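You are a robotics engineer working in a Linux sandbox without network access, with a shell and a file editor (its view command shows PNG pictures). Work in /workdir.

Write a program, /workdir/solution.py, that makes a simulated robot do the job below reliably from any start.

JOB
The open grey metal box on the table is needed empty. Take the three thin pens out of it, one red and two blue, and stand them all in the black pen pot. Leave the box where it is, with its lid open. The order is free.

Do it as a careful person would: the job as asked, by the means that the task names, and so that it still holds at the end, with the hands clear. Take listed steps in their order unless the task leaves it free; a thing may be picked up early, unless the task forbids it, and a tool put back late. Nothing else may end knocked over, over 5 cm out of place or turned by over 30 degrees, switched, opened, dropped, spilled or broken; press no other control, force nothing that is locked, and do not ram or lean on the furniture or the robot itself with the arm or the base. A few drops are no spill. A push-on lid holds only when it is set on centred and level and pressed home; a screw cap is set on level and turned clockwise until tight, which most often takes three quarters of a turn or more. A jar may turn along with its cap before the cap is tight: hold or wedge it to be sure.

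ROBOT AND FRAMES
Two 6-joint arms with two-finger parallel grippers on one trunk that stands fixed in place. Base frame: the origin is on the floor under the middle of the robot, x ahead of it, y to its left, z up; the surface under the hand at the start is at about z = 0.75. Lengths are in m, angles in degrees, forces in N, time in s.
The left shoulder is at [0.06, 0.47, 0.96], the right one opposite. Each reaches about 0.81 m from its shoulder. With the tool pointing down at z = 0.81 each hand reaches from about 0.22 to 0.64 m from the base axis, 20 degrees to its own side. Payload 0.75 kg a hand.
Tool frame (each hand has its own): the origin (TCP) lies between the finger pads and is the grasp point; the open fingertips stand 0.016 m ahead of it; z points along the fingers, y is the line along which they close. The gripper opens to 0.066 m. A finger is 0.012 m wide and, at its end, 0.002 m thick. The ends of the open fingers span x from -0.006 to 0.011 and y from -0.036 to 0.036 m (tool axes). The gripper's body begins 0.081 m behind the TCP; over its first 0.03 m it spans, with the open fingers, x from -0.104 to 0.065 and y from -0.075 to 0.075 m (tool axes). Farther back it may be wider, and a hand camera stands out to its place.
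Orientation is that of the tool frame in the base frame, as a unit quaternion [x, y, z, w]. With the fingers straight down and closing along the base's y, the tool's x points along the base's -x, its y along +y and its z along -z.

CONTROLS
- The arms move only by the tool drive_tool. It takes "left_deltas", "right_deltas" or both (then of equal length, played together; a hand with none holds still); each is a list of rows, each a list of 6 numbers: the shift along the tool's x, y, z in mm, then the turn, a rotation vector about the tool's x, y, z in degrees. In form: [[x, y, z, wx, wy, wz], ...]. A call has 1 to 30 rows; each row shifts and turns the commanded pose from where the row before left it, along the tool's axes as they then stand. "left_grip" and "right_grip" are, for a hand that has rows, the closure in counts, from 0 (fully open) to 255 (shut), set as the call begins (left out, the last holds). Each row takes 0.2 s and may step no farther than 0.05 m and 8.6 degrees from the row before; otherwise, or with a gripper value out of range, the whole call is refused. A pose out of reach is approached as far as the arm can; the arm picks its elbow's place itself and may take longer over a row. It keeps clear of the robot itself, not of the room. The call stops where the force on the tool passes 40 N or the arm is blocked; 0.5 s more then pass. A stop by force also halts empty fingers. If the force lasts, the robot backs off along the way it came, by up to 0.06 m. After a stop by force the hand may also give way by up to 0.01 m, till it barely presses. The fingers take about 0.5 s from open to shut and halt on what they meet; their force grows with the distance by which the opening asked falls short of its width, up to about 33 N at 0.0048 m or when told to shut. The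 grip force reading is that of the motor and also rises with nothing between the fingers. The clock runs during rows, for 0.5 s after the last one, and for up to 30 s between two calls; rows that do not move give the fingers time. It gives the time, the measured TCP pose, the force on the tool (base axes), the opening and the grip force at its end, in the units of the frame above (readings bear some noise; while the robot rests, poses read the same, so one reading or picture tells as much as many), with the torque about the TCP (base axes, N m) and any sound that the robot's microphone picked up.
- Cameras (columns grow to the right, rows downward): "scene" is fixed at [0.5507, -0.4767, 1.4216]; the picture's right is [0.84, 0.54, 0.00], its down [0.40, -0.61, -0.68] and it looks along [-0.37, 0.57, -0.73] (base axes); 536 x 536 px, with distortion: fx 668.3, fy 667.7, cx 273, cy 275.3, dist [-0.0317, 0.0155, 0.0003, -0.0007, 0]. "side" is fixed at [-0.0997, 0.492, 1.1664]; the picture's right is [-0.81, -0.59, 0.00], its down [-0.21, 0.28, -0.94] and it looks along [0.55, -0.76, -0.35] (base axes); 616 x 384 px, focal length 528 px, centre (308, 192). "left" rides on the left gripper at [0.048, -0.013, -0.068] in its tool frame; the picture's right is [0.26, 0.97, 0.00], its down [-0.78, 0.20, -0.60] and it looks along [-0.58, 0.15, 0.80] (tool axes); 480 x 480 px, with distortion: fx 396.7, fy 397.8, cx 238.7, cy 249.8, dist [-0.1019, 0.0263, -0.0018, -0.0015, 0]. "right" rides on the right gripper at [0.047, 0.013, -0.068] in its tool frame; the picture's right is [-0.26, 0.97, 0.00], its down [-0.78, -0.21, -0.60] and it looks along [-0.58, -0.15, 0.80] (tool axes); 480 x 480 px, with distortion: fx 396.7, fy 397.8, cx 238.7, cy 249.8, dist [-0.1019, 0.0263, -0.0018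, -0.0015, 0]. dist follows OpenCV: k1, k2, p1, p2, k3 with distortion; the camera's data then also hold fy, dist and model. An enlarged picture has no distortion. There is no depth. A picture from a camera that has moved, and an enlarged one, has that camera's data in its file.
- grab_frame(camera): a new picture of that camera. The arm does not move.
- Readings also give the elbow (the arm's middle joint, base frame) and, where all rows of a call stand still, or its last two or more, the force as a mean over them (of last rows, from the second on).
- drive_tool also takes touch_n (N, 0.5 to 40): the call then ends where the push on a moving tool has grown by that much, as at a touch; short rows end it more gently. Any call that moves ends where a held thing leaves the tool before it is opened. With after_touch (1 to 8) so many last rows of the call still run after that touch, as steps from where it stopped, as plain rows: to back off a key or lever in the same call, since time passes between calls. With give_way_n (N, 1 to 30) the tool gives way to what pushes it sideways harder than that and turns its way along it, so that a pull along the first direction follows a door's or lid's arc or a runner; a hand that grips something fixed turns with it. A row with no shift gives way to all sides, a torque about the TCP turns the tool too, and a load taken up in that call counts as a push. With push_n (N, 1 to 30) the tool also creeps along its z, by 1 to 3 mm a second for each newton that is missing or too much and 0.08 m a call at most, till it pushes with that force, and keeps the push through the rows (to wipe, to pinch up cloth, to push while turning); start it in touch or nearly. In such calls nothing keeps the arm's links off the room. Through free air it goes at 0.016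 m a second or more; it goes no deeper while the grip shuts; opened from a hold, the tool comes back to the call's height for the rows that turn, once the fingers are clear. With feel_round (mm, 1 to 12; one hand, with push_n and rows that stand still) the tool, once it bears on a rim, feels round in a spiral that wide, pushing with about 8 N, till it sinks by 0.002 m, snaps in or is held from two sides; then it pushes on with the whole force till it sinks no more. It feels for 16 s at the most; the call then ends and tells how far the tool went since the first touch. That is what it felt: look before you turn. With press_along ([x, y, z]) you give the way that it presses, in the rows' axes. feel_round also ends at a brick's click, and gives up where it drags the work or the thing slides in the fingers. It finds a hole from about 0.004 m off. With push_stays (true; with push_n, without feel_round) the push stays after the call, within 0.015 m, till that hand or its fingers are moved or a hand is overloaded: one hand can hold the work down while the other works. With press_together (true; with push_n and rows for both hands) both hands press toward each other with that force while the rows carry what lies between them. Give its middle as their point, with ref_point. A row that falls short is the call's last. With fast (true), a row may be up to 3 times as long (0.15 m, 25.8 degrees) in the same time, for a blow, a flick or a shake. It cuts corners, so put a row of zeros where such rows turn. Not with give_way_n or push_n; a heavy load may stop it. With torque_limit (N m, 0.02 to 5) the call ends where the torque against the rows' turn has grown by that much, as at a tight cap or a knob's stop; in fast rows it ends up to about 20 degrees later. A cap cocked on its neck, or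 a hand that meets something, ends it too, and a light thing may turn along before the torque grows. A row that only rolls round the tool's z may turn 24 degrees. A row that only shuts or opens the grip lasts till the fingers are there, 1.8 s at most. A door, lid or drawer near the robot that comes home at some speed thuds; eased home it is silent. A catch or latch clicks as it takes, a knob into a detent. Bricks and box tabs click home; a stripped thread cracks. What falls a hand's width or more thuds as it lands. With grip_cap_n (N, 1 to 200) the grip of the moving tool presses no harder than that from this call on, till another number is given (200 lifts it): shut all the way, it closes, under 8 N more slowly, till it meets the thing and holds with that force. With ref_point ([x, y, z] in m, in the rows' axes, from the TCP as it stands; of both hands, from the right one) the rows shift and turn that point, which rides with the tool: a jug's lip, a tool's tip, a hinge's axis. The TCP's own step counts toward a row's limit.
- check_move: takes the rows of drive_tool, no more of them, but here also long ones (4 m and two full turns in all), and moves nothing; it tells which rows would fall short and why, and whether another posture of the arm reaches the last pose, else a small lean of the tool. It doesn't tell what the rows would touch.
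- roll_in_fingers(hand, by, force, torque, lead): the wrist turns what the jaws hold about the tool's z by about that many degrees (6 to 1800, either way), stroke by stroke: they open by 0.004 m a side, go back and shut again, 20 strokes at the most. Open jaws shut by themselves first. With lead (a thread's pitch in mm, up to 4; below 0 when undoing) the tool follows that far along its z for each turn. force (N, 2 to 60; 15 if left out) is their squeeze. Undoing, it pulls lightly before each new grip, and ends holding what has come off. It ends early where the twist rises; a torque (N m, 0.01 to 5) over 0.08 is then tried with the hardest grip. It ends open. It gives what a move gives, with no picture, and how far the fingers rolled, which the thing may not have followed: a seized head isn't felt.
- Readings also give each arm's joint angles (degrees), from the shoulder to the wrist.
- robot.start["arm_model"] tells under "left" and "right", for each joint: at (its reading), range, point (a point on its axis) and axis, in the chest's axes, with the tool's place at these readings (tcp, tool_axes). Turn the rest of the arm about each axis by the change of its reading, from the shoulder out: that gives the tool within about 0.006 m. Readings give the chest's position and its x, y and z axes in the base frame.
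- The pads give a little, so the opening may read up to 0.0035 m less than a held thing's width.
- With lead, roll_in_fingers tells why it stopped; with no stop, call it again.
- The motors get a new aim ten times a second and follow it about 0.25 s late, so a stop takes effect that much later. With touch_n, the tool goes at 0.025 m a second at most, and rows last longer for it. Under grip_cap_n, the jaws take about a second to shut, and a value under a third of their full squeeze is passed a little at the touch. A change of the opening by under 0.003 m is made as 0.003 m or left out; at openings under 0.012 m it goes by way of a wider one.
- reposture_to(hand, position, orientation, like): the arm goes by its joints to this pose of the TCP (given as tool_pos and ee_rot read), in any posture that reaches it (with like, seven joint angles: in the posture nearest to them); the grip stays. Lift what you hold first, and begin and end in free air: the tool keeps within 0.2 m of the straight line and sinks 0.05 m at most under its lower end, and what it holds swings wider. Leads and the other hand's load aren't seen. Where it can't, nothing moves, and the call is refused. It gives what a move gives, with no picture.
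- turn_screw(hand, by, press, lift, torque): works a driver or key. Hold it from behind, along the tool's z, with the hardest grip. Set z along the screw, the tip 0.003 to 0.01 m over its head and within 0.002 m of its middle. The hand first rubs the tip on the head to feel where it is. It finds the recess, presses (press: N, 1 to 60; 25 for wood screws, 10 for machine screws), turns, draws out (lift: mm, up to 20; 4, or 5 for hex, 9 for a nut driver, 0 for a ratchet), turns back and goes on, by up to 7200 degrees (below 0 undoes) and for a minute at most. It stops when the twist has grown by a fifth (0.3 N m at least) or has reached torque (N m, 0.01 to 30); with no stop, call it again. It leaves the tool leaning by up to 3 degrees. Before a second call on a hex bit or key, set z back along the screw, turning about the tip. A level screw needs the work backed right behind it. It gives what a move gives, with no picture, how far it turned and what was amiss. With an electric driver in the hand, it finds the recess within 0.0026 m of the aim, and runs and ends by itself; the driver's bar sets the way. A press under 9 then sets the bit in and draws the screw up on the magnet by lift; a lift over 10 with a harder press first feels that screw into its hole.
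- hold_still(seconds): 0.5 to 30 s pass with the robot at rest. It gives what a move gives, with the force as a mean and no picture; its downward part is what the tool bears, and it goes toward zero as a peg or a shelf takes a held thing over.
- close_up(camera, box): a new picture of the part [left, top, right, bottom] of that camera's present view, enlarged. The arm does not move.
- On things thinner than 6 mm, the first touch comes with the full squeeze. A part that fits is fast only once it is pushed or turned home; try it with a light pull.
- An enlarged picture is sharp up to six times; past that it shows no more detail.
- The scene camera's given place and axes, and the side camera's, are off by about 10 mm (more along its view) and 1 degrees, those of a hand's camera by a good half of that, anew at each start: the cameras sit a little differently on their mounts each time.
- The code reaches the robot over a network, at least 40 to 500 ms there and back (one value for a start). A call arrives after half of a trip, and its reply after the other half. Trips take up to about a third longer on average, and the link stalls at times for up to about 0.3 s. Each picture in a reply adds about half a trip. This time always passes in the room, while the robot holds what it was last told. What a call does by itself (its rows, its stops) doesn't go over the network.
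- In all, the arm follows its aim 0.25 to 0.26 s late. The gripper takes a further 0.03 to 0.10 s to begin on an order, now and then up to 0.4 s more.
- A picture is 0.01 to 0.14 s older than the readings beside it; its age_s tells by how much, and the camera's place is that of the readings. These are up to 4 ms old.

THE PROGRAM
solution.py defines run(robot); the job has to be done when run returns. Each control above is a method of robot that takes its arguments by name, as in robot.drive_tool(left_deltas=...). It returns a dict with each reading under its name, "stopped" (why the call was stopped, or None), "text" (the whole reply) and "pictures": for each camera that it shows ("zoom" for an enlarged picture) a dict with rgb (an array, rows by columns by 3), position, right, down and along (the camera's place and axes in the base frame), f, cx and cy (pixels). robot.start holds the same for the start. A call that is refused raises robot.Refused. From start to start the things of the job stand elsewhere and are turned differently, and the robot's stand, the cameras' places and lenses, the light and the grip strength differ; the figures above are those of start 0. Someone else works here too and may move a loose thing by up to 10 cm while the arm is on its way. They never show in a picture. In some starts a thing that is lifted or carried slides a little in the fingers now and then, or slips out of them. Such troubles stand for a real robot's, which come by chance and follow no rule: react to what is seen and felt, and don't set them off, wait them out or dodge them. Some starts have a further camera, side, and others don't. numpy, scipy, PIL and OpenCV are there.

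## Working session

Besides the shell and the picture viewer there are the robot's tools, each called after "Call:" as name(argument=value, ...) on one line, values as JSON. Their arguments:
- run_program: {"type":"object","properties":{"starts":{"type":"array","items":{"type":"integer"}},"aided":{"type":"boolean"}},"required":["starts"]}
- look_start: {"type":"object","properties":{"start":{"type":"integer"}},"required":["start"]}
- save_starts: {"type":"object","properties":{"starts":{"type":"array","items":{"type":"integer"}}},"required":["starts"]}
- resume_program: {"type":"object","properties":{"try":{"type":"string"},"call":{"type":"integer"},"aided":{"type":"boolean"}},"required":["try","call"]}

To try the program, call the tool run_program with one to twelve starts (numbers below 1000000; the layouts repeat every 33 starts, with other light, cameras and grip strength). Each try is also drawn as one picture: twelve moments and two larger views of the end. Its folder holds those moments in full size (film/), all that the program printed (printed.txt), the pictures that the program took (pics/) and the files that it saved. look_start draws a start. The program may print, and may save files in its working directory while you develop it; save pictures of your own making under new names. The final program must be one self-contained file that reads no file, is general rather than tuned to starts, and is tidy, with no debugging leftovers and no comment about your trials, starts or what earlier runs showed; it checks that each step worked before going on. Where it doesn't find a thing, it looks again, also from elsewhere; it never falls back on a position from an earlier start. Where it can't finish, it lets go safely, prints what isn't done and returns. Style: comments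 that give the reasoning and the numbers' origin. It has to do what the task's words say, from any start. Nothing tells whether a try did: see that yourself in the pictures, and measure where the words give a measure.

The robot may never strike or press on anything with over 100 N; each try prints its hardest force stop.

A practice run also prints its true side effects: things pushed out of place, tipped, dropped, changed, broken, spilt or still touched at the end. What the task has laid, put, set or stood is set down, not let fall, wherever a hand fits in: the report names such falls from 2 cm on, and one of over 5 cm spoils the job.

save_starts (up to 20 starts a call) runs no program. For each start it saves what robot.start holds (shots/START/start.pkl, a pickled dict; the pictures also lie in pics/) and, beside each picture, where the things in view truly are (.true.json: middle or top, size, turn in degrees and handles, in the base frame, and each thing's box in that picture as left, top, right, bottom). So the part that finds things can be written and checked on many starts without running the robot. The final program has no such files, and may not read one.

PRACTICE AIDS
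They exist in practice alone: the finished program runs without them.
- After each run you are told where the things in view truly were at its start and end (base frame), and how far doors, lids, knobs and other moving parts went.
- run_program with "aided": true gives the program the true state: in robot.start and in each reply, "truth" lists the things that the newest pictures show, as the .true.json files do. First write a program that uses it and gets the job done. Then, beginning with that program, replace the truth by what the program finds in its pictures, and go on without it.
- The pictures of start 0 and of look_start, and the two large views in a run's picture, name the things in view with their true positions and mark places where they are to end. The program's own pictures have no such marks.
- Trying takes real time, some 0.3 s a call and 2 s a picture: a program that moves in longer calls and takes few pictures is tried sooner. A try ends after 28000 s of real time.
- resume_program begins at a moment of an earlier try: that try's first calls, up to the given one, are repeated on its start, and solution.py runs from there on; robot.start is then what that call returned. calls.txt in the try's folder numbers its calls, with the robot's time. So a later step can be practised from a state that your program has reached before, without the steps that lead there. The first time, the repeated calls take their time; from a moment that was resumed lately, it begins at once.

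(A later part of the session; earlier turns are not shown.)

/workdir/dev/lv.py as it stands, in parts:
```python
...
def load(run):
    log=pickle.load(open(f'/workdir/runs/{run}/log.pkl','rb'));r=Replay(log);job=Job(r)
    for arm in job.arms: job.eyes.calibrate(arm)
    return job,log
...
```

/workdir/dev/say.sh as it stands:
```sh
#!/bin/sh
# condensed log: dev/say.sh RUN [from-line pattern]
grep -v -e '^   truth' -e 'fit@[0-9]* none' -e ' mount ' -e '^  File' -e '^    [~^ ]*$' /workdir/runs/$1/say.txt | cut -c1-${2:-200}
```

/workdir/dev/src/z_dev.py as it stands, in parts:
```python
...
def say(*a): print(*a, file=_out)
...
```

```bash
cd /workdir && cat > dev/moves.py <<'E'
import sys,re,pickle,numpy as np
for run in sys.argv[1:]:
    log=pickle.load(open(f'/workdir/runs/{run}/log.pkl','rb')); last={}; ev=[]
    for i,(n,k,r) in enumerate(log):
        for t in r.get('truth') or []:
            if t['name'] in ('cash box','pen pot','cash box hook') and 'centre' in t:
                c=np.array(t['centre'][:2]); nm=t['name']
                if nm in last and np.linalg.norm(c-last[nm][1])>0.0025: ev.append((i,f"<{nm[-4:]} {last[nm][0]}-{i} {np.round((c-last[nm][1])*1e3)}>"))
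                last[nm]=(i,c)
    for l in open(f'/workdir/runs/{run}/say.txt'):
        m=re.match(r'\[(\d+)( t=\d+)?\] (sweep|part|stand|lay_down|TROUBLE T-\w+)',l)
        if m: ev.append((int(m[1])+.5,f'{m[1]}:{m[3].replace("TROUBLE ","")}'))
    print(run,*[e for _,e in sorted(ev)])
E
python dev/moves.py 029_start35 029_start49 029_start51 029_start34 029_start44 029_start37; dev/say.sh 029_start44 220 | sed -n '/T-front/,/\] sweep/p' | grep -v -e ' scene ' -e 'go@' -e 'gap@' | cut -c1-190 | awk '!/fit@/ || n[$1]++<5' | head -70
```

```text
029_start35 36:T-back 63:T-front 84:stand 108:sweep < box 111-112 [6. 1.]> <hook 111-112 [8. 3.]> 124:lay_down 155:stand 189:stand
029_start49 32:stand 71:T-back 98:T-front 108:sweep < box 111-112 [3. 0.]> <hook 111-112 [ 3. -1.]> 124:lay_down 155:stand 180:sweep < box 188-189 [6. 2.]> <hook 188-189 [7. 2.]> 196:stand < pot 211-212 [-6.  0.]>
029_start51 39:T-front 66:T-back 87:stand 112:sweep 136:sweep 152:lay_down 183:stand 210:sweep < box 213-214 [ 6. -3.]> <hook 213-214 [ 4. -5.]> 226:lay_down 278:stand
029_start34 33:stand 69:stand 115:sweep 141:sweep 162:T-back 172:sweep 193:T-front 204:sweep 220:lay_down 248:stand
029_start44 33:stand 68:stand 107:T-back 118:sweep 139:T-front 190:sweep < box 204-205 [5. 2.]> <hook 204-205 [6. 4.]> 214:sweep 230:stand
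029_start37 37:stand 60:stand 99:T-back 125:T-front 136:sweep 152:lay_down 223:stand 248:sweep 283:stand
[139] TROUBLE T-front
[139 t=293] recover 
[141 t=298] survey 
   PENS []
   fit@145 side light line sc 41.3 sh 0.69 chi 0.6 cam [ -0.8   2.2 -10.2   0.4   0.1  -0.1] obj [358.1  46.6 750.2  -0.   -0.    0. ]
   fit@145 side light line sc 41.3 sh 0.69 chi 0.6 cam [ -0.7   2.1 -10.3   0.4   0.1  -0.1] obj [358.3  46.7 750.1  -0.   -0.    0.1]
   fit@145 side dark step sc 17.6 sh 0.61 chi 0.3 cam [ -0.7   2.2 -10.1   0.4   0.1  -0.1] obj [ 417.2 -227.   750.1    0.     0.    -2.2]
   fit@145 side dark step sc 17.9 sh 0.61 chi 0.2 cam [ -0.8   2.2 -10.    0.4   0.1  -0.1] obj [ 416.7 -227.   750.     0.     0.    -3.6]
   PENS []
   fit@146 left light line sc 28.1 sh 0.69 chi 1.6 cam [-3.1 -4.7  2.5  0.5 -0.1 -0. ] obj [358.8  47.3 750.1  -0.1  -0.   -0. ]
   fit@146 left light line sc 28.0 sh 0.68 chi 0.9 cam [-0.1 -2.3  1.4  0.4 -0.1 -0.4] obj [359.8  48.7 750.2  -0.1  -0.   -0.2]
   fit@146 left dark step sc 36.8 sh 0.95 chi 0.7 cam [-2.9 -4.5  2.4  0.5 -0.1 -0. ] obj [ 417.5 -226.5  750.1    0.     0.    -2.2]
   PENS []
   fit@147 right light line sc 10.2 sh 0.69 chi 0.8 cam [-1.5 -0.8  2.3  1.7 -1.9  0.9] obj [358.9  47.4 750.1  -0.1  -0.   -0. ]
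   fit@147 right light line sc 10.9 sh 0.71 chi 0.6 cam [ 0.2  0.6 -0.6  0.5 -1.6  0.5] obj [355.9  31.  750.1  -0.1  -0.   -0.8]
   fit@147 right dark step sc 34.3 sh 0.93 chi 0.6 cam [ 0.5 -0.3  2.8  1.6 -1.7  1.1] obj [ 417.4 -226.5  750.1    0.     0.    -2.3]
   PENS []
   fit@149 left light line sc 36.2 sh 0.81 chi 0.9 cam [ 2.7 -4.7  1.2  0.6  1.  -0.8] obj [358.3  47.7 750.1  -0.1  -0.   -0. ]
   fit@149 left dark step sc 16.9 sh 0.81 chi 0.4 cam [ 2.5 -4.7  1.1  0.5  0.9 -0.8] obj [283.9  84.5 759.1  -0.   -0.   87.9]
   fit@149 left dark step sc 7.6 sh 0.53 chi 0.3 cam [ 2.7 -4.7  1.2  0.6  0.9 -0.8] obj [281.8  42.1 759.    0.    0.  -92.5]
   PENS [('blue 0', 'blue', array([283.9,  84.5, 759.1,  -0. ,  -0. ,  87.9]))]
   plan_sweep left blue 0 [-0.1 -0.  27. ] cost 0.00
   plan_sweep right blue 0 [ 27.4 -13.7  27. ] cost 0.49
   CHOSE left blue 0 blue [283.9  84.5 759.1  -0.   -0.   87.9] [-0.1 -0.  27. ] SWEEP
[149 t=319] pick 
   fit@154 left light line sc 12.2 sh 0.82 chi 0.7 cam [ 1.4 -1.8  3.2  0.2 -1.1  0.1] obj [358.1  48.  750.   -0.1  -0.   -0. ]
   fit@154 left dark step sc 10.3 sh 0.69 chi 1.2 cam [-0.9 -1.2  1.3  0.6 -1.6 -0.7] obj [285.   84.1 759.2  -0.   -0.1  89.3]
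   fit@154 left dark step sc 9.2 sh 0.64 chi 0.9 cam [-0.7 -0.3  1.5  0.3 -1.6 -0. ] obj [285.1  83.5 759.1  -0.   -0.   90.1]
   fit@154 left dark step sc 6.0 sh 0.67 chi 0.4 cam [-0.  -1.6  2.1  0.4 -1.4 -0.1] obj [285.4  58.9 759.   -0.    0.  -89.1]
   fit@154 left dark step sc 12.3 sh 0.78 chi 1.3 cam [ 0.3 -0.7  2.3  0.1 -1.3  0.1] obj [291.2  79.4 771.3   0.    7.1  93.7]
   plan_sweep left blue 0 [-35.   44.7 -27. ] cost 0.41
   CHOSE left blue 0 blue [300.4  77.3 788.8   0.  -41.   63.6] [-35.   44.7 -27. ] SWEEP
   fit@156 left light line sc 22.8 sh 0.88 chi 0.5 cam [ 0.5 -2.   1.3  0.7 -0.8 -0.7] obj [358.1  48.4 750.   -0.1  -0.    0. ]
[156] TROUBLE the pen is not where it was
[156 t=352] recover 
[157 t=355] survey 
   PENS []
   fit@162 side light line sc 41.4 sh 0.69 chi 0.3 cam [ -1.    3.9 -10.2   0.3   0.1  -0.1] obj [358.1  48.  750.   -0.1  -0.   -0. ]
   fit@162 side light line sc 41.4 sh 0.69 chi 0.4 cam [ -1.    3.9 -10.3   0.3   0.   -0.1] obj [358.1  48.  750.1  -0.1  -0.   -0. ]
   fit@162 side dark step sc 17.5 sh 0.61 chi 0.2 cam [ -1.    3.8 -10.1   0.3   0.1  -0.1] obj [ 417.  -225.7  750.1    0.     0.    -2.4]
   fit@162 side dark step sc 17.6 sh 0.61 chi 0.1 cam [ -1.1   3.9 -10.1   0.3   0.1  -0.1] obj [ 416.7 -225.8  750.1    0.1    0.    -2.5]
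   PENS []
   fit@163 left light line sc 28.2 sh 0.68 chi 1.0 cam [-0.9 -4.8  4.   0.7  0.1 -0.1] obj [358.2  48.4 750.   -0.1  -0.   -0. ]
   fit@163 left light line sc 27.9 sh 0.67 chi 0.7 cam [-0.  -0.1  4.4  0.8  0.2 -0.1] obj [359.3  53.6 750.   -0.1  -0.    0. ]
   fit@163 left dark step sc 36.9 sh 0.95 chi 0.8 cam [-1.8 -3.9  2.4  0.6  0.  -0.1] obj [ 417.1 -225.4  750.1    0.1    0.    -2.5]
   PENS []
   fit@164 right light line sc 9.9 sh 0.67 chi 0.4 cam [-0.2  0.7  2.8  1.6 -1.8  1.1] obj [358.3  48.3 750.   -0.1  -0.   -0. ]
   fit@164 right light line sc 9.6 sh 0.65 chi 0.2 cam [-0.1  0.9  2.8  1.6 -1.8  1.1] obj [359.   48.1 750.   -0.1  -0.   -0.3]
   fit@164 right dark step sc 34.3 sh 0.92 chi 0.3 cam [ 0.1  0.7  2.7  1.6 -1.8  1.1] obj [ 417.1 -225.4  750.1    0.1    0.    -2.5]
   PENS []
   fit@166 left light line sc 38.6 sh 0.85 chi 0.9 cam [ 3.7 -3.9  1.3  0.7  1.2 -0.8] obj [358.   48.5 750.   -0.1  -0.   -0. ]
   fit@166 left dark step sc 14.6 sh 0.74 chi 0.4 cam [ 3.5 -3.8  1.2  0.7  1.2 -0.8] obj [282.8  85.5 759.2  -0.   -0.   89.4]
   fit@166 left dark step sc 6.7 sh 0.50 chi 0.2 cam [ 3.7 -3.8  1.2  0.7  1.2 -0.8] obj [281.2  42.7 759.    0.    0.  -92.1]
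   fit@166 left dark step sc 15.6 sh 0.77 chi 0.5 cam [ 3.7 -3.9  1.3  0.7  1.2 -0.8] obj [285.7  85.6 769.1   0.   10.1  92.5]
   fit@166 left dark step sc 15.4 sh 0.77 chi 0.8 cam [ 3.8 -3.9  1.3  0.7  1.3 -0.8] obj [283.7  85.8 762.3  -0.   -3.6  88.1]
   PENS [('blue 0', 'blue', array([282.8,  85.5, 759.2,  -0. ,  -0. ,  89.4]))]
   plan_sweep left blue 0 [ 0.6 -0.  27. ] cost 0.00
   plan_sweep right blue 0 [ 28.1 -19.4  27. ] cost 0.46
   CHOSE left blue 0 blue [282.8  85.5 759.2  -0.   -0.   89.4] [ 0.6 -0.  27. ] SWEEP
[166 t=382] pick 
   fit@171 left light line sc 11.6 sh 0.83 chi 0.8 cam [-1.6 -2.1 -0.6  1.5 -1.3 -1.2] obj [358.3  48.8 750.   -0.1  -0.    0. ]
   fit@171 left dark step sc 11.2 sh 0.71 chi 0.4 cam [-1.8 -2.5 -0.6  1.6 -1.2 -1.3] obj [284.2  85.3 759.1  -0.    0.   89.6]
   fit@171 left dark step sc 10.5 sh 0.69 chi 0.7 cam [-1.7 -2.2 -0.7  1.6 -1.3 -1.2] obj [284.4  85.4 759.    0.    0.   89.7]
   fit@171 left dark step sc 6.6 sh 0.70 chi 0.3 cam [-2.6 -1.7 -1.4  1.6 -1.5 -1.2] obj [284.4  61.8 759.   -0.    0.  -89.8]
   fit@171 left dark step sc 12.0 sh 0.76 chi 1.2 cam [-2.3 -1.  -1.1  1.3 -1.4 -1. ] obj [290.2  82.1 770.2  -0.    7.   93.4]
   plan_pick left blue 0 True [-15.4  39.5  -8.9] cost 2.15
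   plan_sweep left blue 0 [-35.  45. -27.] cost 0.44
   CHOSE left blue 0 blue [298.7  80.2 786.3   0.  -43.5  60. ] [-35.  45. -27.] SWEEP
   fit@173 left light line sc 23.9 sh 0.87 chi 0.3 cam [ 0.6 -1.6  0.9  0.8 -1.  -0.5] obj [358.   49.  750.   -0.1  -0.    0.1]
[173] TROUBLE the pen is not where it was
```

```bash
cd /workdir && ls dev dev/src && wc -l dev/src/*.py && cp -r dev/src dev/src_v8 && cat dev/build.sh && ls runs | tail -20
```

```text
dev:
build.sh
c1.py
colors.py
e1.py
e2.py
e3.py
equiv.py
errmodel.py
fake.py
final_v1.py
final_v2.py
fingerfit.py
fingerfit2.py
lay.py
lib0.py
lv.py
mkexp.py
mont.py
mounts.pkl
mounts2.pkl
moves.py
mt.pkl
mv.py
penfit.py
poseerr.pkl
pre_tidy.py
rect.py
replay.py
say.sh
shape.pkl
src
src_v1
src_v2
src_v3
src_v4
src_v5
src_v6
src_v7
summ.py
t1.py
t10.py
t11.py
t12.py
t13.py
t14.py
t15.py
t16.py
t17.py
t18.py
t19.py
t2.py
t20.py
t3.py
t4.py
t5.py
t6.py
t7.py
t8.py
t9.py
truepose.py
unused.py
vt.py
walls.py

dev/src:
a_head.py
b_vision.py
c_arm.py
d_plan.py
e_job.py
z_dev.py
  126 dev/src/a_head.py
  366 dev/src/b_vision.py
  144 dev/src/c_arm.py
  337 dev/src/d_plan.py
  763 dev/src/e_job.py
  174 dev/src/z_dev.py
 1910 total
#!/bin/sh
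cd /workdir
if [ "$1" = final ]; then cat dev/src/[a-e]_*.py > solution.py; else cat dev/src/[a-e]_*.py dev/src/z_dev.py | sed "s/@@STRESS@@/$1/" > solution.py; fi
python -m py_compile solution.py && wc -l solution.py
025_start3509
025_start3546
025_start3580
025_start3615
025_start3651
025_start3685
027_start3402
028_start0
028_start11
028_start16
028_start2
028_start3
028_start7
029_start34
029_start35
029_start37
029_start44
029_start49
029_start51
rp_028_start11
```

```bash
cd /workdir && cat dev/src/a_head.py dev/src/b_vision.py
```

```text
"""Move the three pens from the open box into the pen pot.

Box, pot and pens are found by laying their outlines on the pictures. The same fits correct the
errors of the cameras and of the arms' readings. Each pen is pinched at its back end, turned tip
down, lowered to the pot's floor and let go. After any trouble the hands get clear and the table
is looked at anew.

Lengths are in metres and angles in radians. A pose is six numbers: x, y, z, roll, pitch, yaw.
A frame is a homogeneous transform. Sizes of things and fingers are as measured in calibrated
pictures of them; where things stand is always found anew.
"""
import copy
import itertools
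from collections import Counter, namedtuple

import cv2
import numpy as np
from scipy.ndimage import map_coordinates
from scipy.spatial.transform import Rotation

DEG = np.pi / 180
X, Y, Z = np.eye(3)
TABLE = 0.75

# The box: its origin is on the table under its middle, its x points at the hinge.
BOX_HALF = np.array([0.085, 0.125])
BOX_RIM, BOX_FLOOR, BOX_WALL = 0.053, 0.004, 0.003
HINGE = np.array([0.085, 0.0, BOX_RIM])
LID_UP = np.array([np.sin(15 * DEG), 0.0, np.cos(15 * DEG)])  # it stands open by 105 deg
LID_BACK = np.cross(Y, LID_UP)
LID_LENGTH, LID_DEPTH, LID_HANDLE = 0.171, 0.025, 0.012

# The pot: its origin is on the table under its middle.
POT_RADIUS, POT_WALL, POT_RIM, POT_FLOOR = 0.040, 0.003, 0.098, 0.004

# A pen: its origin is its middle, its x points at the tip. Marks are places along x.
PEN_RADIUS, PEN_HALF = 0.005, 0.071
BARREL_START, RING, BARREL_END, GRIP_END = -0.061, -0.012, 0.0199, 0.052
PEN_CORNERS = np.array(list(itertools.product((-1, 1), repeat=3))) * [PEN_HALF, PEN_RADIUS, PEN_RADIUS]
PENS = Counter(red=1, blue=2)


def unit(v):
    return v / np.linalg.norm(v, axis=-1, keepdims=True)


def apart(one, other):
    """The distance between two places or poses."""
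    return np.linalg.norm(one[:3] - other[:3])


def turn(axis, angle):
    """Rotation matrices about an axis, for one angle or an array of them."""
    angle = np.asarray(angle, float)[..., None, None]
    cross = np.cross(np.eye(3), axis)
    return np.eye(3) + np.sin(angle) * cross + (1 - np.cos(angle)) * (cross @ cross)


def axes_of(pose):
    return turn(Z, pose[..., 5]) @ turn(Y, pose[..., 4]) @ turn(X, pose[..., 3])


def frame(position, axes):
    """Homogeneous transforms from positions and rotation matrices."""
    result = np.zeros(np.broadcast_shapes(np.shape(position)[:-1], np.shape(axes)[:-2]) + (4, 4))
    result[..., :3, :3], result[..., :3, 3], result[..., 3, 3] = axes, position, 1
    return result


def frame_of(pose):
    return frame(pose[..., :3], axes_of(pose))


def shifted(frames, shift):
    return frame(frames[..., :3, 3] + shift, frames[..., :3, :3])


def backed_off(tools, distance):
    """Tool frames drawn back along their fingers."""
    return shifted(tools, -distance * tools[..., :3, 2])


def are_near(one, other, distance, angle):
    twist = Rotation.from_matrix(one[:3, :3].T @ other[:3, :3])
    return apart(one[:, 3], other[:, 3]) < distance and twist.magnitude() < angle


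def carried(frames, points):
    """Where points lie that ride with these frames."""
    return points @ frames[..., :3, :3].swapaxes(-1, -2) + frames[..., None, :3, 3]


def to_world(pose, points):
    return pose[:3] + points @ axes_of(pose).T


def to_local(pose, points):
    return (points - pose[:3]) @ axes_of(pose)


def block_distance(*spans):
    """Signed distance from a block, given (coordinate, low, high) for each of its axes."""
    excess = [np.maximum(low - value, value - high) for value, low, high in spans]
    return np.sqrt(sum(np.maximum(each, 0) ** 2 for each in excess)) + np.minimum(np.max(excess, 0), 0)


def box_distance(points):
    """Signed distance from the box's walls and lid, for points in the box's frame."""
    x, y, z = np.moveaxis(points, -1, 0)
    outside = np.maximum(abs(x) - BOX_HALF[0], abs(y) - BOX_HALF[1])
    walls = block_distance((outside, -BOX_WALL, 0), (z, -1, BOX_RIM))
    lid = block_distance((points @ LID_BACK - HINGE @ LID_BACK, 0, LID_DEPTH), (y, -BOX_HALF[1], BOX_HALF[1]),
                         (points @ LID_UP - HINGE @ LID_UP, 0, LID_LENGTH + LID_HANDLE))
    return np.minimum(walls, lid)


def pot_distance(points):
    """Signed distance from the pot's wall, for points in the pot's frame."""
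    x, y, z = np.moveaxis(points, -1, 0)
    return block_distance((np.hypot(x, y), POT_RADIUS - POT_WALL, POT_RADIUS), (z, -1, POT_RIM))


def pen_distance(points):
    """Signed distance from a pen, for points in its frame."""
    x, y, z = np.moveaxis(points, -1, 0)
    return np.sqrt(np.maximum(abs(x) - PEN_HALF, 0) ** 2 + y * y + z * z) - PEN_RADIUS


# ---------------------------------------------------------------------------- seeing

class Belief:
    """Joint Gaussian estimate of the poses of things and of the errors of cameras."""

    def __init__(self):
        self.slots, self.mean, self.cov = {}, np.zeros(0), np.zeros((0, 0))

    def __contains__(self, name):
        return name in self.slots

    def __getitem__(self, name):
        return self.mean[self.slots[name]]

    def start(self, name, mean, sigma):
        """Set a pose anew, independent of all others."""
        if name not in self:
            self.slots[name] = len(self.mean) + np.arange(6)
            self.mean, self.cov = np.pad(self.mean, (0, 6)), np.pad(self.cov, (0, 6))
        self.fade(name, 0.0, sigma)
        self.mean[self.slots[name]] = mean

    def fade(self, name, keep, sigma):
        """Keep only a share of what is known of an error whose whole spread is sigma."""
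        slot = self.slots[name]
        self.mean[slot] *= keep
        self.cov[slot] *= keep
        self.cov[:, slot] *= keep
        self.cov[slot, slot] += (1 - keep ** 2) * np.square(sigma)

    def loosen(self, name, sigma):
        """Allow for a shift since the last look."""
        self.cov[self.slots[name], self.slots[name]] += np.square(sigma)

    def pair(self, camera, thing):
        """Indices, mean and covariance of a camera's error and a thing's pose."""
        index = np.r_[self.slots[camera], self.slots[thing]]
        return index, self.mean[index], self.cov[np.ix_(index, index)]

    def absorb(self, camera, thing, match):
        """Take over a fit of one camera and one thing; all else follows by correlation."""
        index, mean, cov = self.pair(camera, thing)
        gain = np.linalg.solve(cov, self.cov[index]).T
        self.mean = self.mean + gain @ (match.mean - mean)
        self.cov = self.cov + gain @ (match.cov - cov) @ gain.T


# Each kind of edge: the channel it shows in, whether it is a line rather than a step down,
# and the response that counts as a clear one (a few times that of grain and wood).
EDGES = {
    'dark step': ('dark', False, 0.05),
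    'dark line': ('dark', True, 0.03),
    'light line': ('light', True, 0.012),
    'grey step': ('grey', False, 0.04),
    'red step': ('red', False, 0.04),
    'blue step': ('blue', False, 0.04),
    'red gap': ('not red', True, 0.03),
    'blue gap': ('not blue', True, 0.03),
}


class View:
    """An undistorted picture. Its camera's error turns about the pivot."""

    def __init__(self, picture, camera, eye, axes, pivot):
        self.camera, self.eye, self.axes, self.pivot = camera, eye, axes, pivot
        self.lens = np.array([[picture['f'], 0, picture['cx']],
                              [0, picture.get('fy', picture['f']), picture['cy']], [0, 0, 1]])
        rgb = np.asarray(picture['rgb'], np.float32)
        self.rgb = cv2.undistort(rgb, self.lens, np.array(picture.get('dist', np.zeros(5)), float))
        self.open = np.pad(np.ones(np.array(rgb.shape[:2]) - 8, np.uint8), 4)  # the pixels that count
        self.cache = {}
        red, green, blue = self.rgb.transpose(2, 0, 1)
        # Ratios do not change with light and shade; the added counts quieten dark grain.
        self.channels = {
            'dark': -np.log(self.rgb.mean(2) + 10),
            'light': np.log(blue + 10),  # the wood is dark in blue, the box's rim is not
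            'grey': np.log((blue + 10) / (red + 10)),
            'red': (red - green) / (red + green + 20),
            'blue': (blue - red) / (blue + red + 20),
        }
        for colour in PENS:
            self.channels['not ' + colour] = -self.channels[colour]

    def within(self, base):
        """The same view, with its camera's place given in another frame."""
        view, back = copy.copy(self), np.linalg.inv(base)
        view.eye, view.pivot = carried(back, np.array([self.eye, self.pivot]))
        view.axes = back[:3, :3] @ self.axes
        return view

    def true_pose(self, error):
        """The camera's place and axes, given its error."""
        rotation = axes_of(error)
        return self.pivot + error[..., :3] + rotation @ (self.eye - self.pivot), rotation @ self.axes

    def pixels(self, state, points):
        """Project a thing's points. A state is the camera's error, then the thing's pose."""
        eye, axes = self.true_pose(state[..., :6])
        lens = axes @ self.lens.T
        seen = points @ (axes_of(state[..., 6:]).swapaxes(-1, -2) @ lens) \
            + (state[..., 6:9] - eye)[..., None, :] @ lens
        return seen[..., :2] / np.maximum(seen[..., 2:], 1e-3)

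    def coloured(self, colour):
        # Barrels read 0.25 and more, table and box 0.14 at most.
        return (cv2.GaussianBlur(self.channels[colour], (0, 0), 0.7) > 0.2) * self.open

    def cover(self, pixels, margin=5):
        """Leave out the part of the picture within and just round these pixels."""
        hull = cv2.convexHull(np.clip(pixels, -3000, 3000).astype(np.int32))
        cv2.fillConvexPoly(self.open, hull, 0)
        cv2.polylines(self.open, [hull], True, 0, 2 * margin + 1)

    def slopes(self, kind, blur):
        """Derivatives of an edge's channel, scaled so that 1 is a clear edge."""
        if (kind, blur) not in self.cache:
            channel, is_line, clear = EDGES[kind]
            dy, dx = np.gradient(cv2.GaussianBlur(self.channels[channel], (0, 0), blur) / clear)
            if is_line:
                (dxy, dxx), dyy = np.gradient(dx), np.gradient(dy, axis=0)
                self.cache[kind, blur] = np.array([dxx, dxy, dyy]) * blur ** 2
            else:
                self.cache[kind, blur] = np.array([dx, dy]) * blur
        return self.cache[kind, blur]

    def nearby(self, kind, blur, reach):
        """The clearest edge within reach of each second pixel, for 16 headings."""
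        if (kind, blur, 0) not in self.cache:
            layers = (support(response(self.slopes(kind, blur), np.cos(angle), np.sin(angle))) * self.open
                      for angle in np.arange(16, dtype=np.float32) * np.float32(np.pi / 8))
            self.cache[kind, blur, 0] = [cv2.dilate(layer, np.ones((2, 2)))[::2, ::2].copy()
                                         for layer in layers]
        size = 2 * round(reach / 2) + 1
        return np.array([cv2.dilate(layer, np.ones((size, size))) for layer in self.cache[kind, blur, 0]])


def lookup(image, pixels, order=0):
    return map_coordinates(image, [pixels[..., 1], pixels[..., 0]], order=order)


def response(slopes, nx, ny):
    """How strongly an edge with this normal shows, less what shows across it."""
    if len(slopes) == 2:
        dx, dy = slopes
        return -(nx * dx + ny * dy) - abs(nx * dy - ny * dx)
    dxx, dxy, dyy = slopes
    bend = nx * nx * dxx + 2 * nx * ny * dxy + ny * ny * dyy
    return -bend - abs(dxx + dyy - bend)


def support(strength):
    return np.tanh(np.maximum(strength, 0))


class Outline:
    """Sample points on a thing's edges, in its own frame, as they show from an eye.

    The detail is the size of the smallest feature that is to be seen.
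    """

    def __init__(self, eye, detail=0.001):
        self.eye, self.detail, self.kinds = eye, detail, np.zeros(0, str)
        self.points, self.along = np.zeros((0, 3)), np.zeros((0, 3))

    def add(self, kind, points, along, outward):
        # Directions are stored so that the outside lies to their right in the picture.
        side = np.sign((np.cross(points - self.eye, along) * outward).sum(-1, keepdims=True) + 1e-12)
        self.points = np.r_[self.points, points]
        self.along = np.r_[self.along, side * along]
        self.kinds = np.r_[self.kinds, [kind] * len(points)]

    def line(self, kind, start, end, count, outward):
        self.add(kind, np.linspace(start, end, count), unit(end - start), outward)

    def without(self, hidden):
        self.points, self.along, self.kinds = self.points[~hidden], self.along[~hidden], self.kinds[~hidden]
        return self


# The share tells how much of what should show was found; the score also grows with its amount.
Match = namedtuple('Match', 'score share mean cov')


class Matcher:
    """Lays a thing's outline on a view, starting from a Gaussian guess of the state.

    States are handled as draws: departures from the guess in units of its spread.
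    """

    def __init__(self, view, shape, mean, cov):
        self.view, self.shape, self.mean, self.root = view, shape, mean, np.linalg.cholesky(cov)
        self.trace(np.zeros(12))
        pixel = np.linalg.norm(self.outline.eye) / view.lens[0, 0]
        self.blur = float(np.clip(round(2 * self.outline.detail / pixel) / 2, 1, 4))

    def best(self, samples):
        """Score random states on widened edges, then draw the best ones onto the edges."""
        draws = [np.zeros(12)]
        if len(self.outline.points):
            draws += list(self.search(samples)[:20:4])
        return max(map(self.refine, draws), key=lambda match: match.score)

    def trace(self, draw):
        """Work out which edges show in this state."""
        state = self.mean + self.root @ draw
        self.outline = self.shape(to_local(state[6:], self.view.true_pose(state[:6])[0]), state)

    def pixels(self, draws, ahead=0.0):
        return self.view.pixels(self.mean + draws @ self.root.T,
                                self.outline.points + ahead * self.outline.along)

    def place(self, draws):
        """The outline's pixels and outward normals."""
        at = self.pixels(draws)
        step = self.pixels(draws, 1e-4) - at
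        return at, unit(np.stack([-step[..., 1], step[..., 0]], -1) + 1e-12)

    def motion(self, draw):
        """How the outline's pixels shift with each part of a draw."""
        return (self.pixels(draw + 1e-3 * np.eye(12)) - self.pixels(draw)) / 1e-3

    def score(self, found, at, draws):
        # Support under 0.3 comes by chance and counts against a fit. Neighbouring points are far
        # from independent, so each counts for half only.
        return 0.5 * ((found - 0.3) * lookup(self.view.open, at)).sum(-1) - 0.5 * (draws ** 2).sum(-1)

    def search(self, samples):
        """Random draws, the best first."""
        kinds, blur = self.outline.kinds, self.blur
        # Only those directions of the state are searched that shift the outline visibly.
        motion = self.motion(np.zeros(12)).reshape(12, -1)
        variance, directions = np.linalg.eigh(motion @ motion.T / len(kinds))
        shift = np.sqrt(np.maximum(variance, 1e-9))
        random, draws = np.random.default_rng(0), np.zeros((1, 12))
        # Each round scatters less (in units of the blur) about the best so far, on narrower edges.
        for count, scatter, width in ((samples, np.inf, 4.0), (2000, 4, 2.4), (1000, 2, 1.2)):
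            size = np.minimum(1.4, scatter * blur / shift) * (shift > blur)
            noise = (random.normal(size=(count, 12)) * size) @ directions.T
            draws = np.resize(draws[:40], (count, 12)) + noise
            at, normal = self.place(draws)
            heading = np.round(np.arctan2(normal[..., 1], normal[..., 0]) * 8 / np.pi) % 16
            found = np.zeros(heading.shape)
            for kind in set(kinds):
                chosen = kinds == kind
                found[:, chosen] = map_coordinates(
                    self.view.nearby(kind, blur, width * blur),
                    [heading[:, chosen], at[:, chosen, 1] / 2, at[:, chosen, 0] / 2], order=0)
            draws = draws[np.argsort(-self.score(found, at, draws))]
        return draws

    def measure(self, draw, reach):
        """For each point: its pixel and normal, how far off its edge lies, and how clear that is."""
        at, normal = self.place(draw)
        offsets = np.linspace(-reach, reach, 25)
        probes = at[:, None] + offsets[:, None] * normal[:, None]
        strength = np.zeros(probes.shape[:2])
        for kind in set(self.outline.kinds):
            chosen = self.outline.kinds == kind
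            slopes = [lookup(layer, probes[chosen], 1) for layer in self.view.slopes(kind, self.blur)]
            strength[chosen] = response(slopes, normal[chosen, :1], normal[chosen, 1:])
        peaks = (strength > np.roll(strength, 1, 1)) & (strength >= np.roll(strength, -1, 1))
        peaks[:, [0, -1]] = False
        nearness = np.exp(-(offsets / reach) ** 2)
        merit = peaks * lookup(self.view.open, probes) * support(strength / 2) * nearness
        best = merit.argmax(1)
        return at, normal, offsets[best], support(strength[np.arange(len(at)), best]) * merit.any(1)

    def refine(self, draw):
        """Least squares onto the nearest edges, which are sought within less and less reach."""
        self.trace(draw)
        for reach in np.array([5, 4, 3, 2, 1.5]) * self.blur:
            _, normal, offset, found = self.measure(draw, reach)
            jacobian = (self.motion(draw) * normal).sum(-1).T
            step = np.zeros(12)
            for _ in range(4):  # Cauchy weights keep stray edges from pulling the fit
                weight = found ** 2 / (self.blur ** 2 + 3 * (offset - jacobian @ step) ** 2)
                information = jacobian.T @ (weight[:, None] * jacobian) + np.eye(12)
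                step = np.linalg.solve(information, jacobian.T @ (weight * offset) - draw)
            draw = draw + step
        at, _, _, found = self.measure(draw, 1.2 * self.blur)
        return Match(self.score(found, at, draw), found.sum() / max(lookup(self.view.open, at).sum(), 1),
                     self.mean + self.root @ draw, self.root @ np.linalg.solve(information, self.root.T))


def behind_box(points, eye):
    """Which points the box hides from the eye, both given in the box's frame."""
    steps = np.arange(0.008, 0.25, 0.003)
    rays = points[:, None] + unit(eye - points)[:, None] * steps[:, None]
    return ((box_distance(rays) < 0.0005) & (steps < np.linalg.norm(eye - points, axis=1)[:, None])).any(1)


def finger_edges(gap, side):
    """A finger's two tip corners and the directions in which its edges run back (tool axes)."""
    return (np.array([0.0096, side * (gap / 2 + 0.0002), 0.0170]), np.array([0.187, side * 0.478, -1]),
            np.array([-0.0005, side * (gap / 2 - 0.0001), 0.0161]), np.array([-0.369, side * 0.104, -1]))


def finger_outline(eye, gap):
    outline = Outline(eye)
    for side in (1, -1):
        front, front_edge, back, back_edge = finger_edges(gap, side)
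        outline.line('dark step', front + 0.002 * front_edge, front + 0.03 * front_edge, 14, X + side * Y)
        outline.line('dark step', back + 0.002 * back_edge, back + 0.04 * back_edge, 14, -X - side * Y)
        outline.line('dark step', 0.85 * front + 0.15 * back, 0.15 * front + 0.85 * back, 10, Z)
    return outline


def box_outline(eye):
    outline = Outline(eye)
    for out, run in ((X, Y), (-X, Y), (Y, X), (-Y, X)):
        far, half = abs(out[:2]) @ BOX_HALF, run * (run[:2] @ BOX_HALF - 0.014)  # corners are round
        count = round(np.linalg.norm(half) / 0.005)
        outside = eye @ out > far
        # The rim is a light line. Grey meets wood at the foot of a near wall and the rim of a far one.
        edges = [('light line', far - 0.0025, BOX_RIM),
                 ('grey step', far - 0.0013, 0.005 if outside else BOX_RIM)]
        if not outside:
            edges.append(('light line', far - 0.008, 0.0078))  # the glint where floor meets wall
        for kind, offset, height in edges:
            middle = out * offset + Z * height
            outline.line(kind, middle - half, middle + half, count, out - Z * outside)
    for out in (Y, -Y):  # the sides of the lid
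        foot = HINGE + out * BOX_HALF[1]
        ends = 0.014 * LID_UP, (LID_LENGTH - 0.014) * LID_UP
        outline.line('light line', *(foot - 0.002 * out + end for end in ends), 10, out)
        foot = foot - 0.0015 * out + LID_BACK * (LID_DEPTH - 0.005) * (eye @ out > BOX_HALF[1])
        outline.line('grey step', *(foot + end for end in ends), 10, out)
    return outline.without(behind_box(outline.points, eye))


def pot_outline(eye):
    outline = Outline(eye, detail=0.002)  # blurs the mesh, and makes a line of the rim's band
    out = turn(Z, np.arange(48) * 2 * np.pi / 48) @ X
    along = np.cross(Z, out)
    outline.add('dark line', out * (POT_RADIUS - 0.0008) + Z * (POT_RIM - 0.0043), along, out)
    # The foot is a solid band: its outline runs below on the near side and above on the far one.
    height = np.where(out @ eye < POT_RADIUS, 0.0096, 0.001)
    outline.add('dark step', out * POT_RADIUS + Z * height[:, None], along, out)
    level = unit(eye * [1, 1, 0])
    count = int(10 * unit(eye) @ level) + 1  # the flanks look shorter from above
    for side in (1, -1):
        out = turn(Z, side * np.arccos(min(POT_RADIUS / np.hypot(*eye[:2]), 1))) @ level
        flank = out * (POT_RADIUS - 0.0008)
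        outline.line('dark step', flank + 0.02 * Z, flank + 0.08 * Z, count, out)
    return outline


def pen_outline(eye, colour):
    outline = Outline(eye)
    facing = unit(eye * [0, 1, 1])
    across = np.cross(X, facing)
    # The flanks of the coloured barrel and of the black grip, short of their rounded ends.
    flanks = ((colour + ' step', BARREL_START + 0.008, BARREL_END - 0.003, 16),
              ('dark step', BARREL_END + 0.005, GRIP_END - 0.005, 7))
    for out, (kind, start, end, count) in itertools.product((across, -across), flanks):
        edge = out * PEN_RADIUS * 0.97
        outline.line(kind, edge + X * start, edge + X * end, count, out)
    # Only the marks across the pen tell how far along it lies, so they get many points.
    angle = np.linspace(-0.5, 0.5, 7)[:, None]
    arc = PEN_RADIUS * (facing * np.cos(angle) + across * np.sin(angle))
    for kind, place in ((colour + ' step', BARREL_END), (colour + ' gap', RING), ('dark step', GRIP_END)):
        outline.add(kind, arc + X * place, np.cross(X, unit(arc)), X)
    return outline
```

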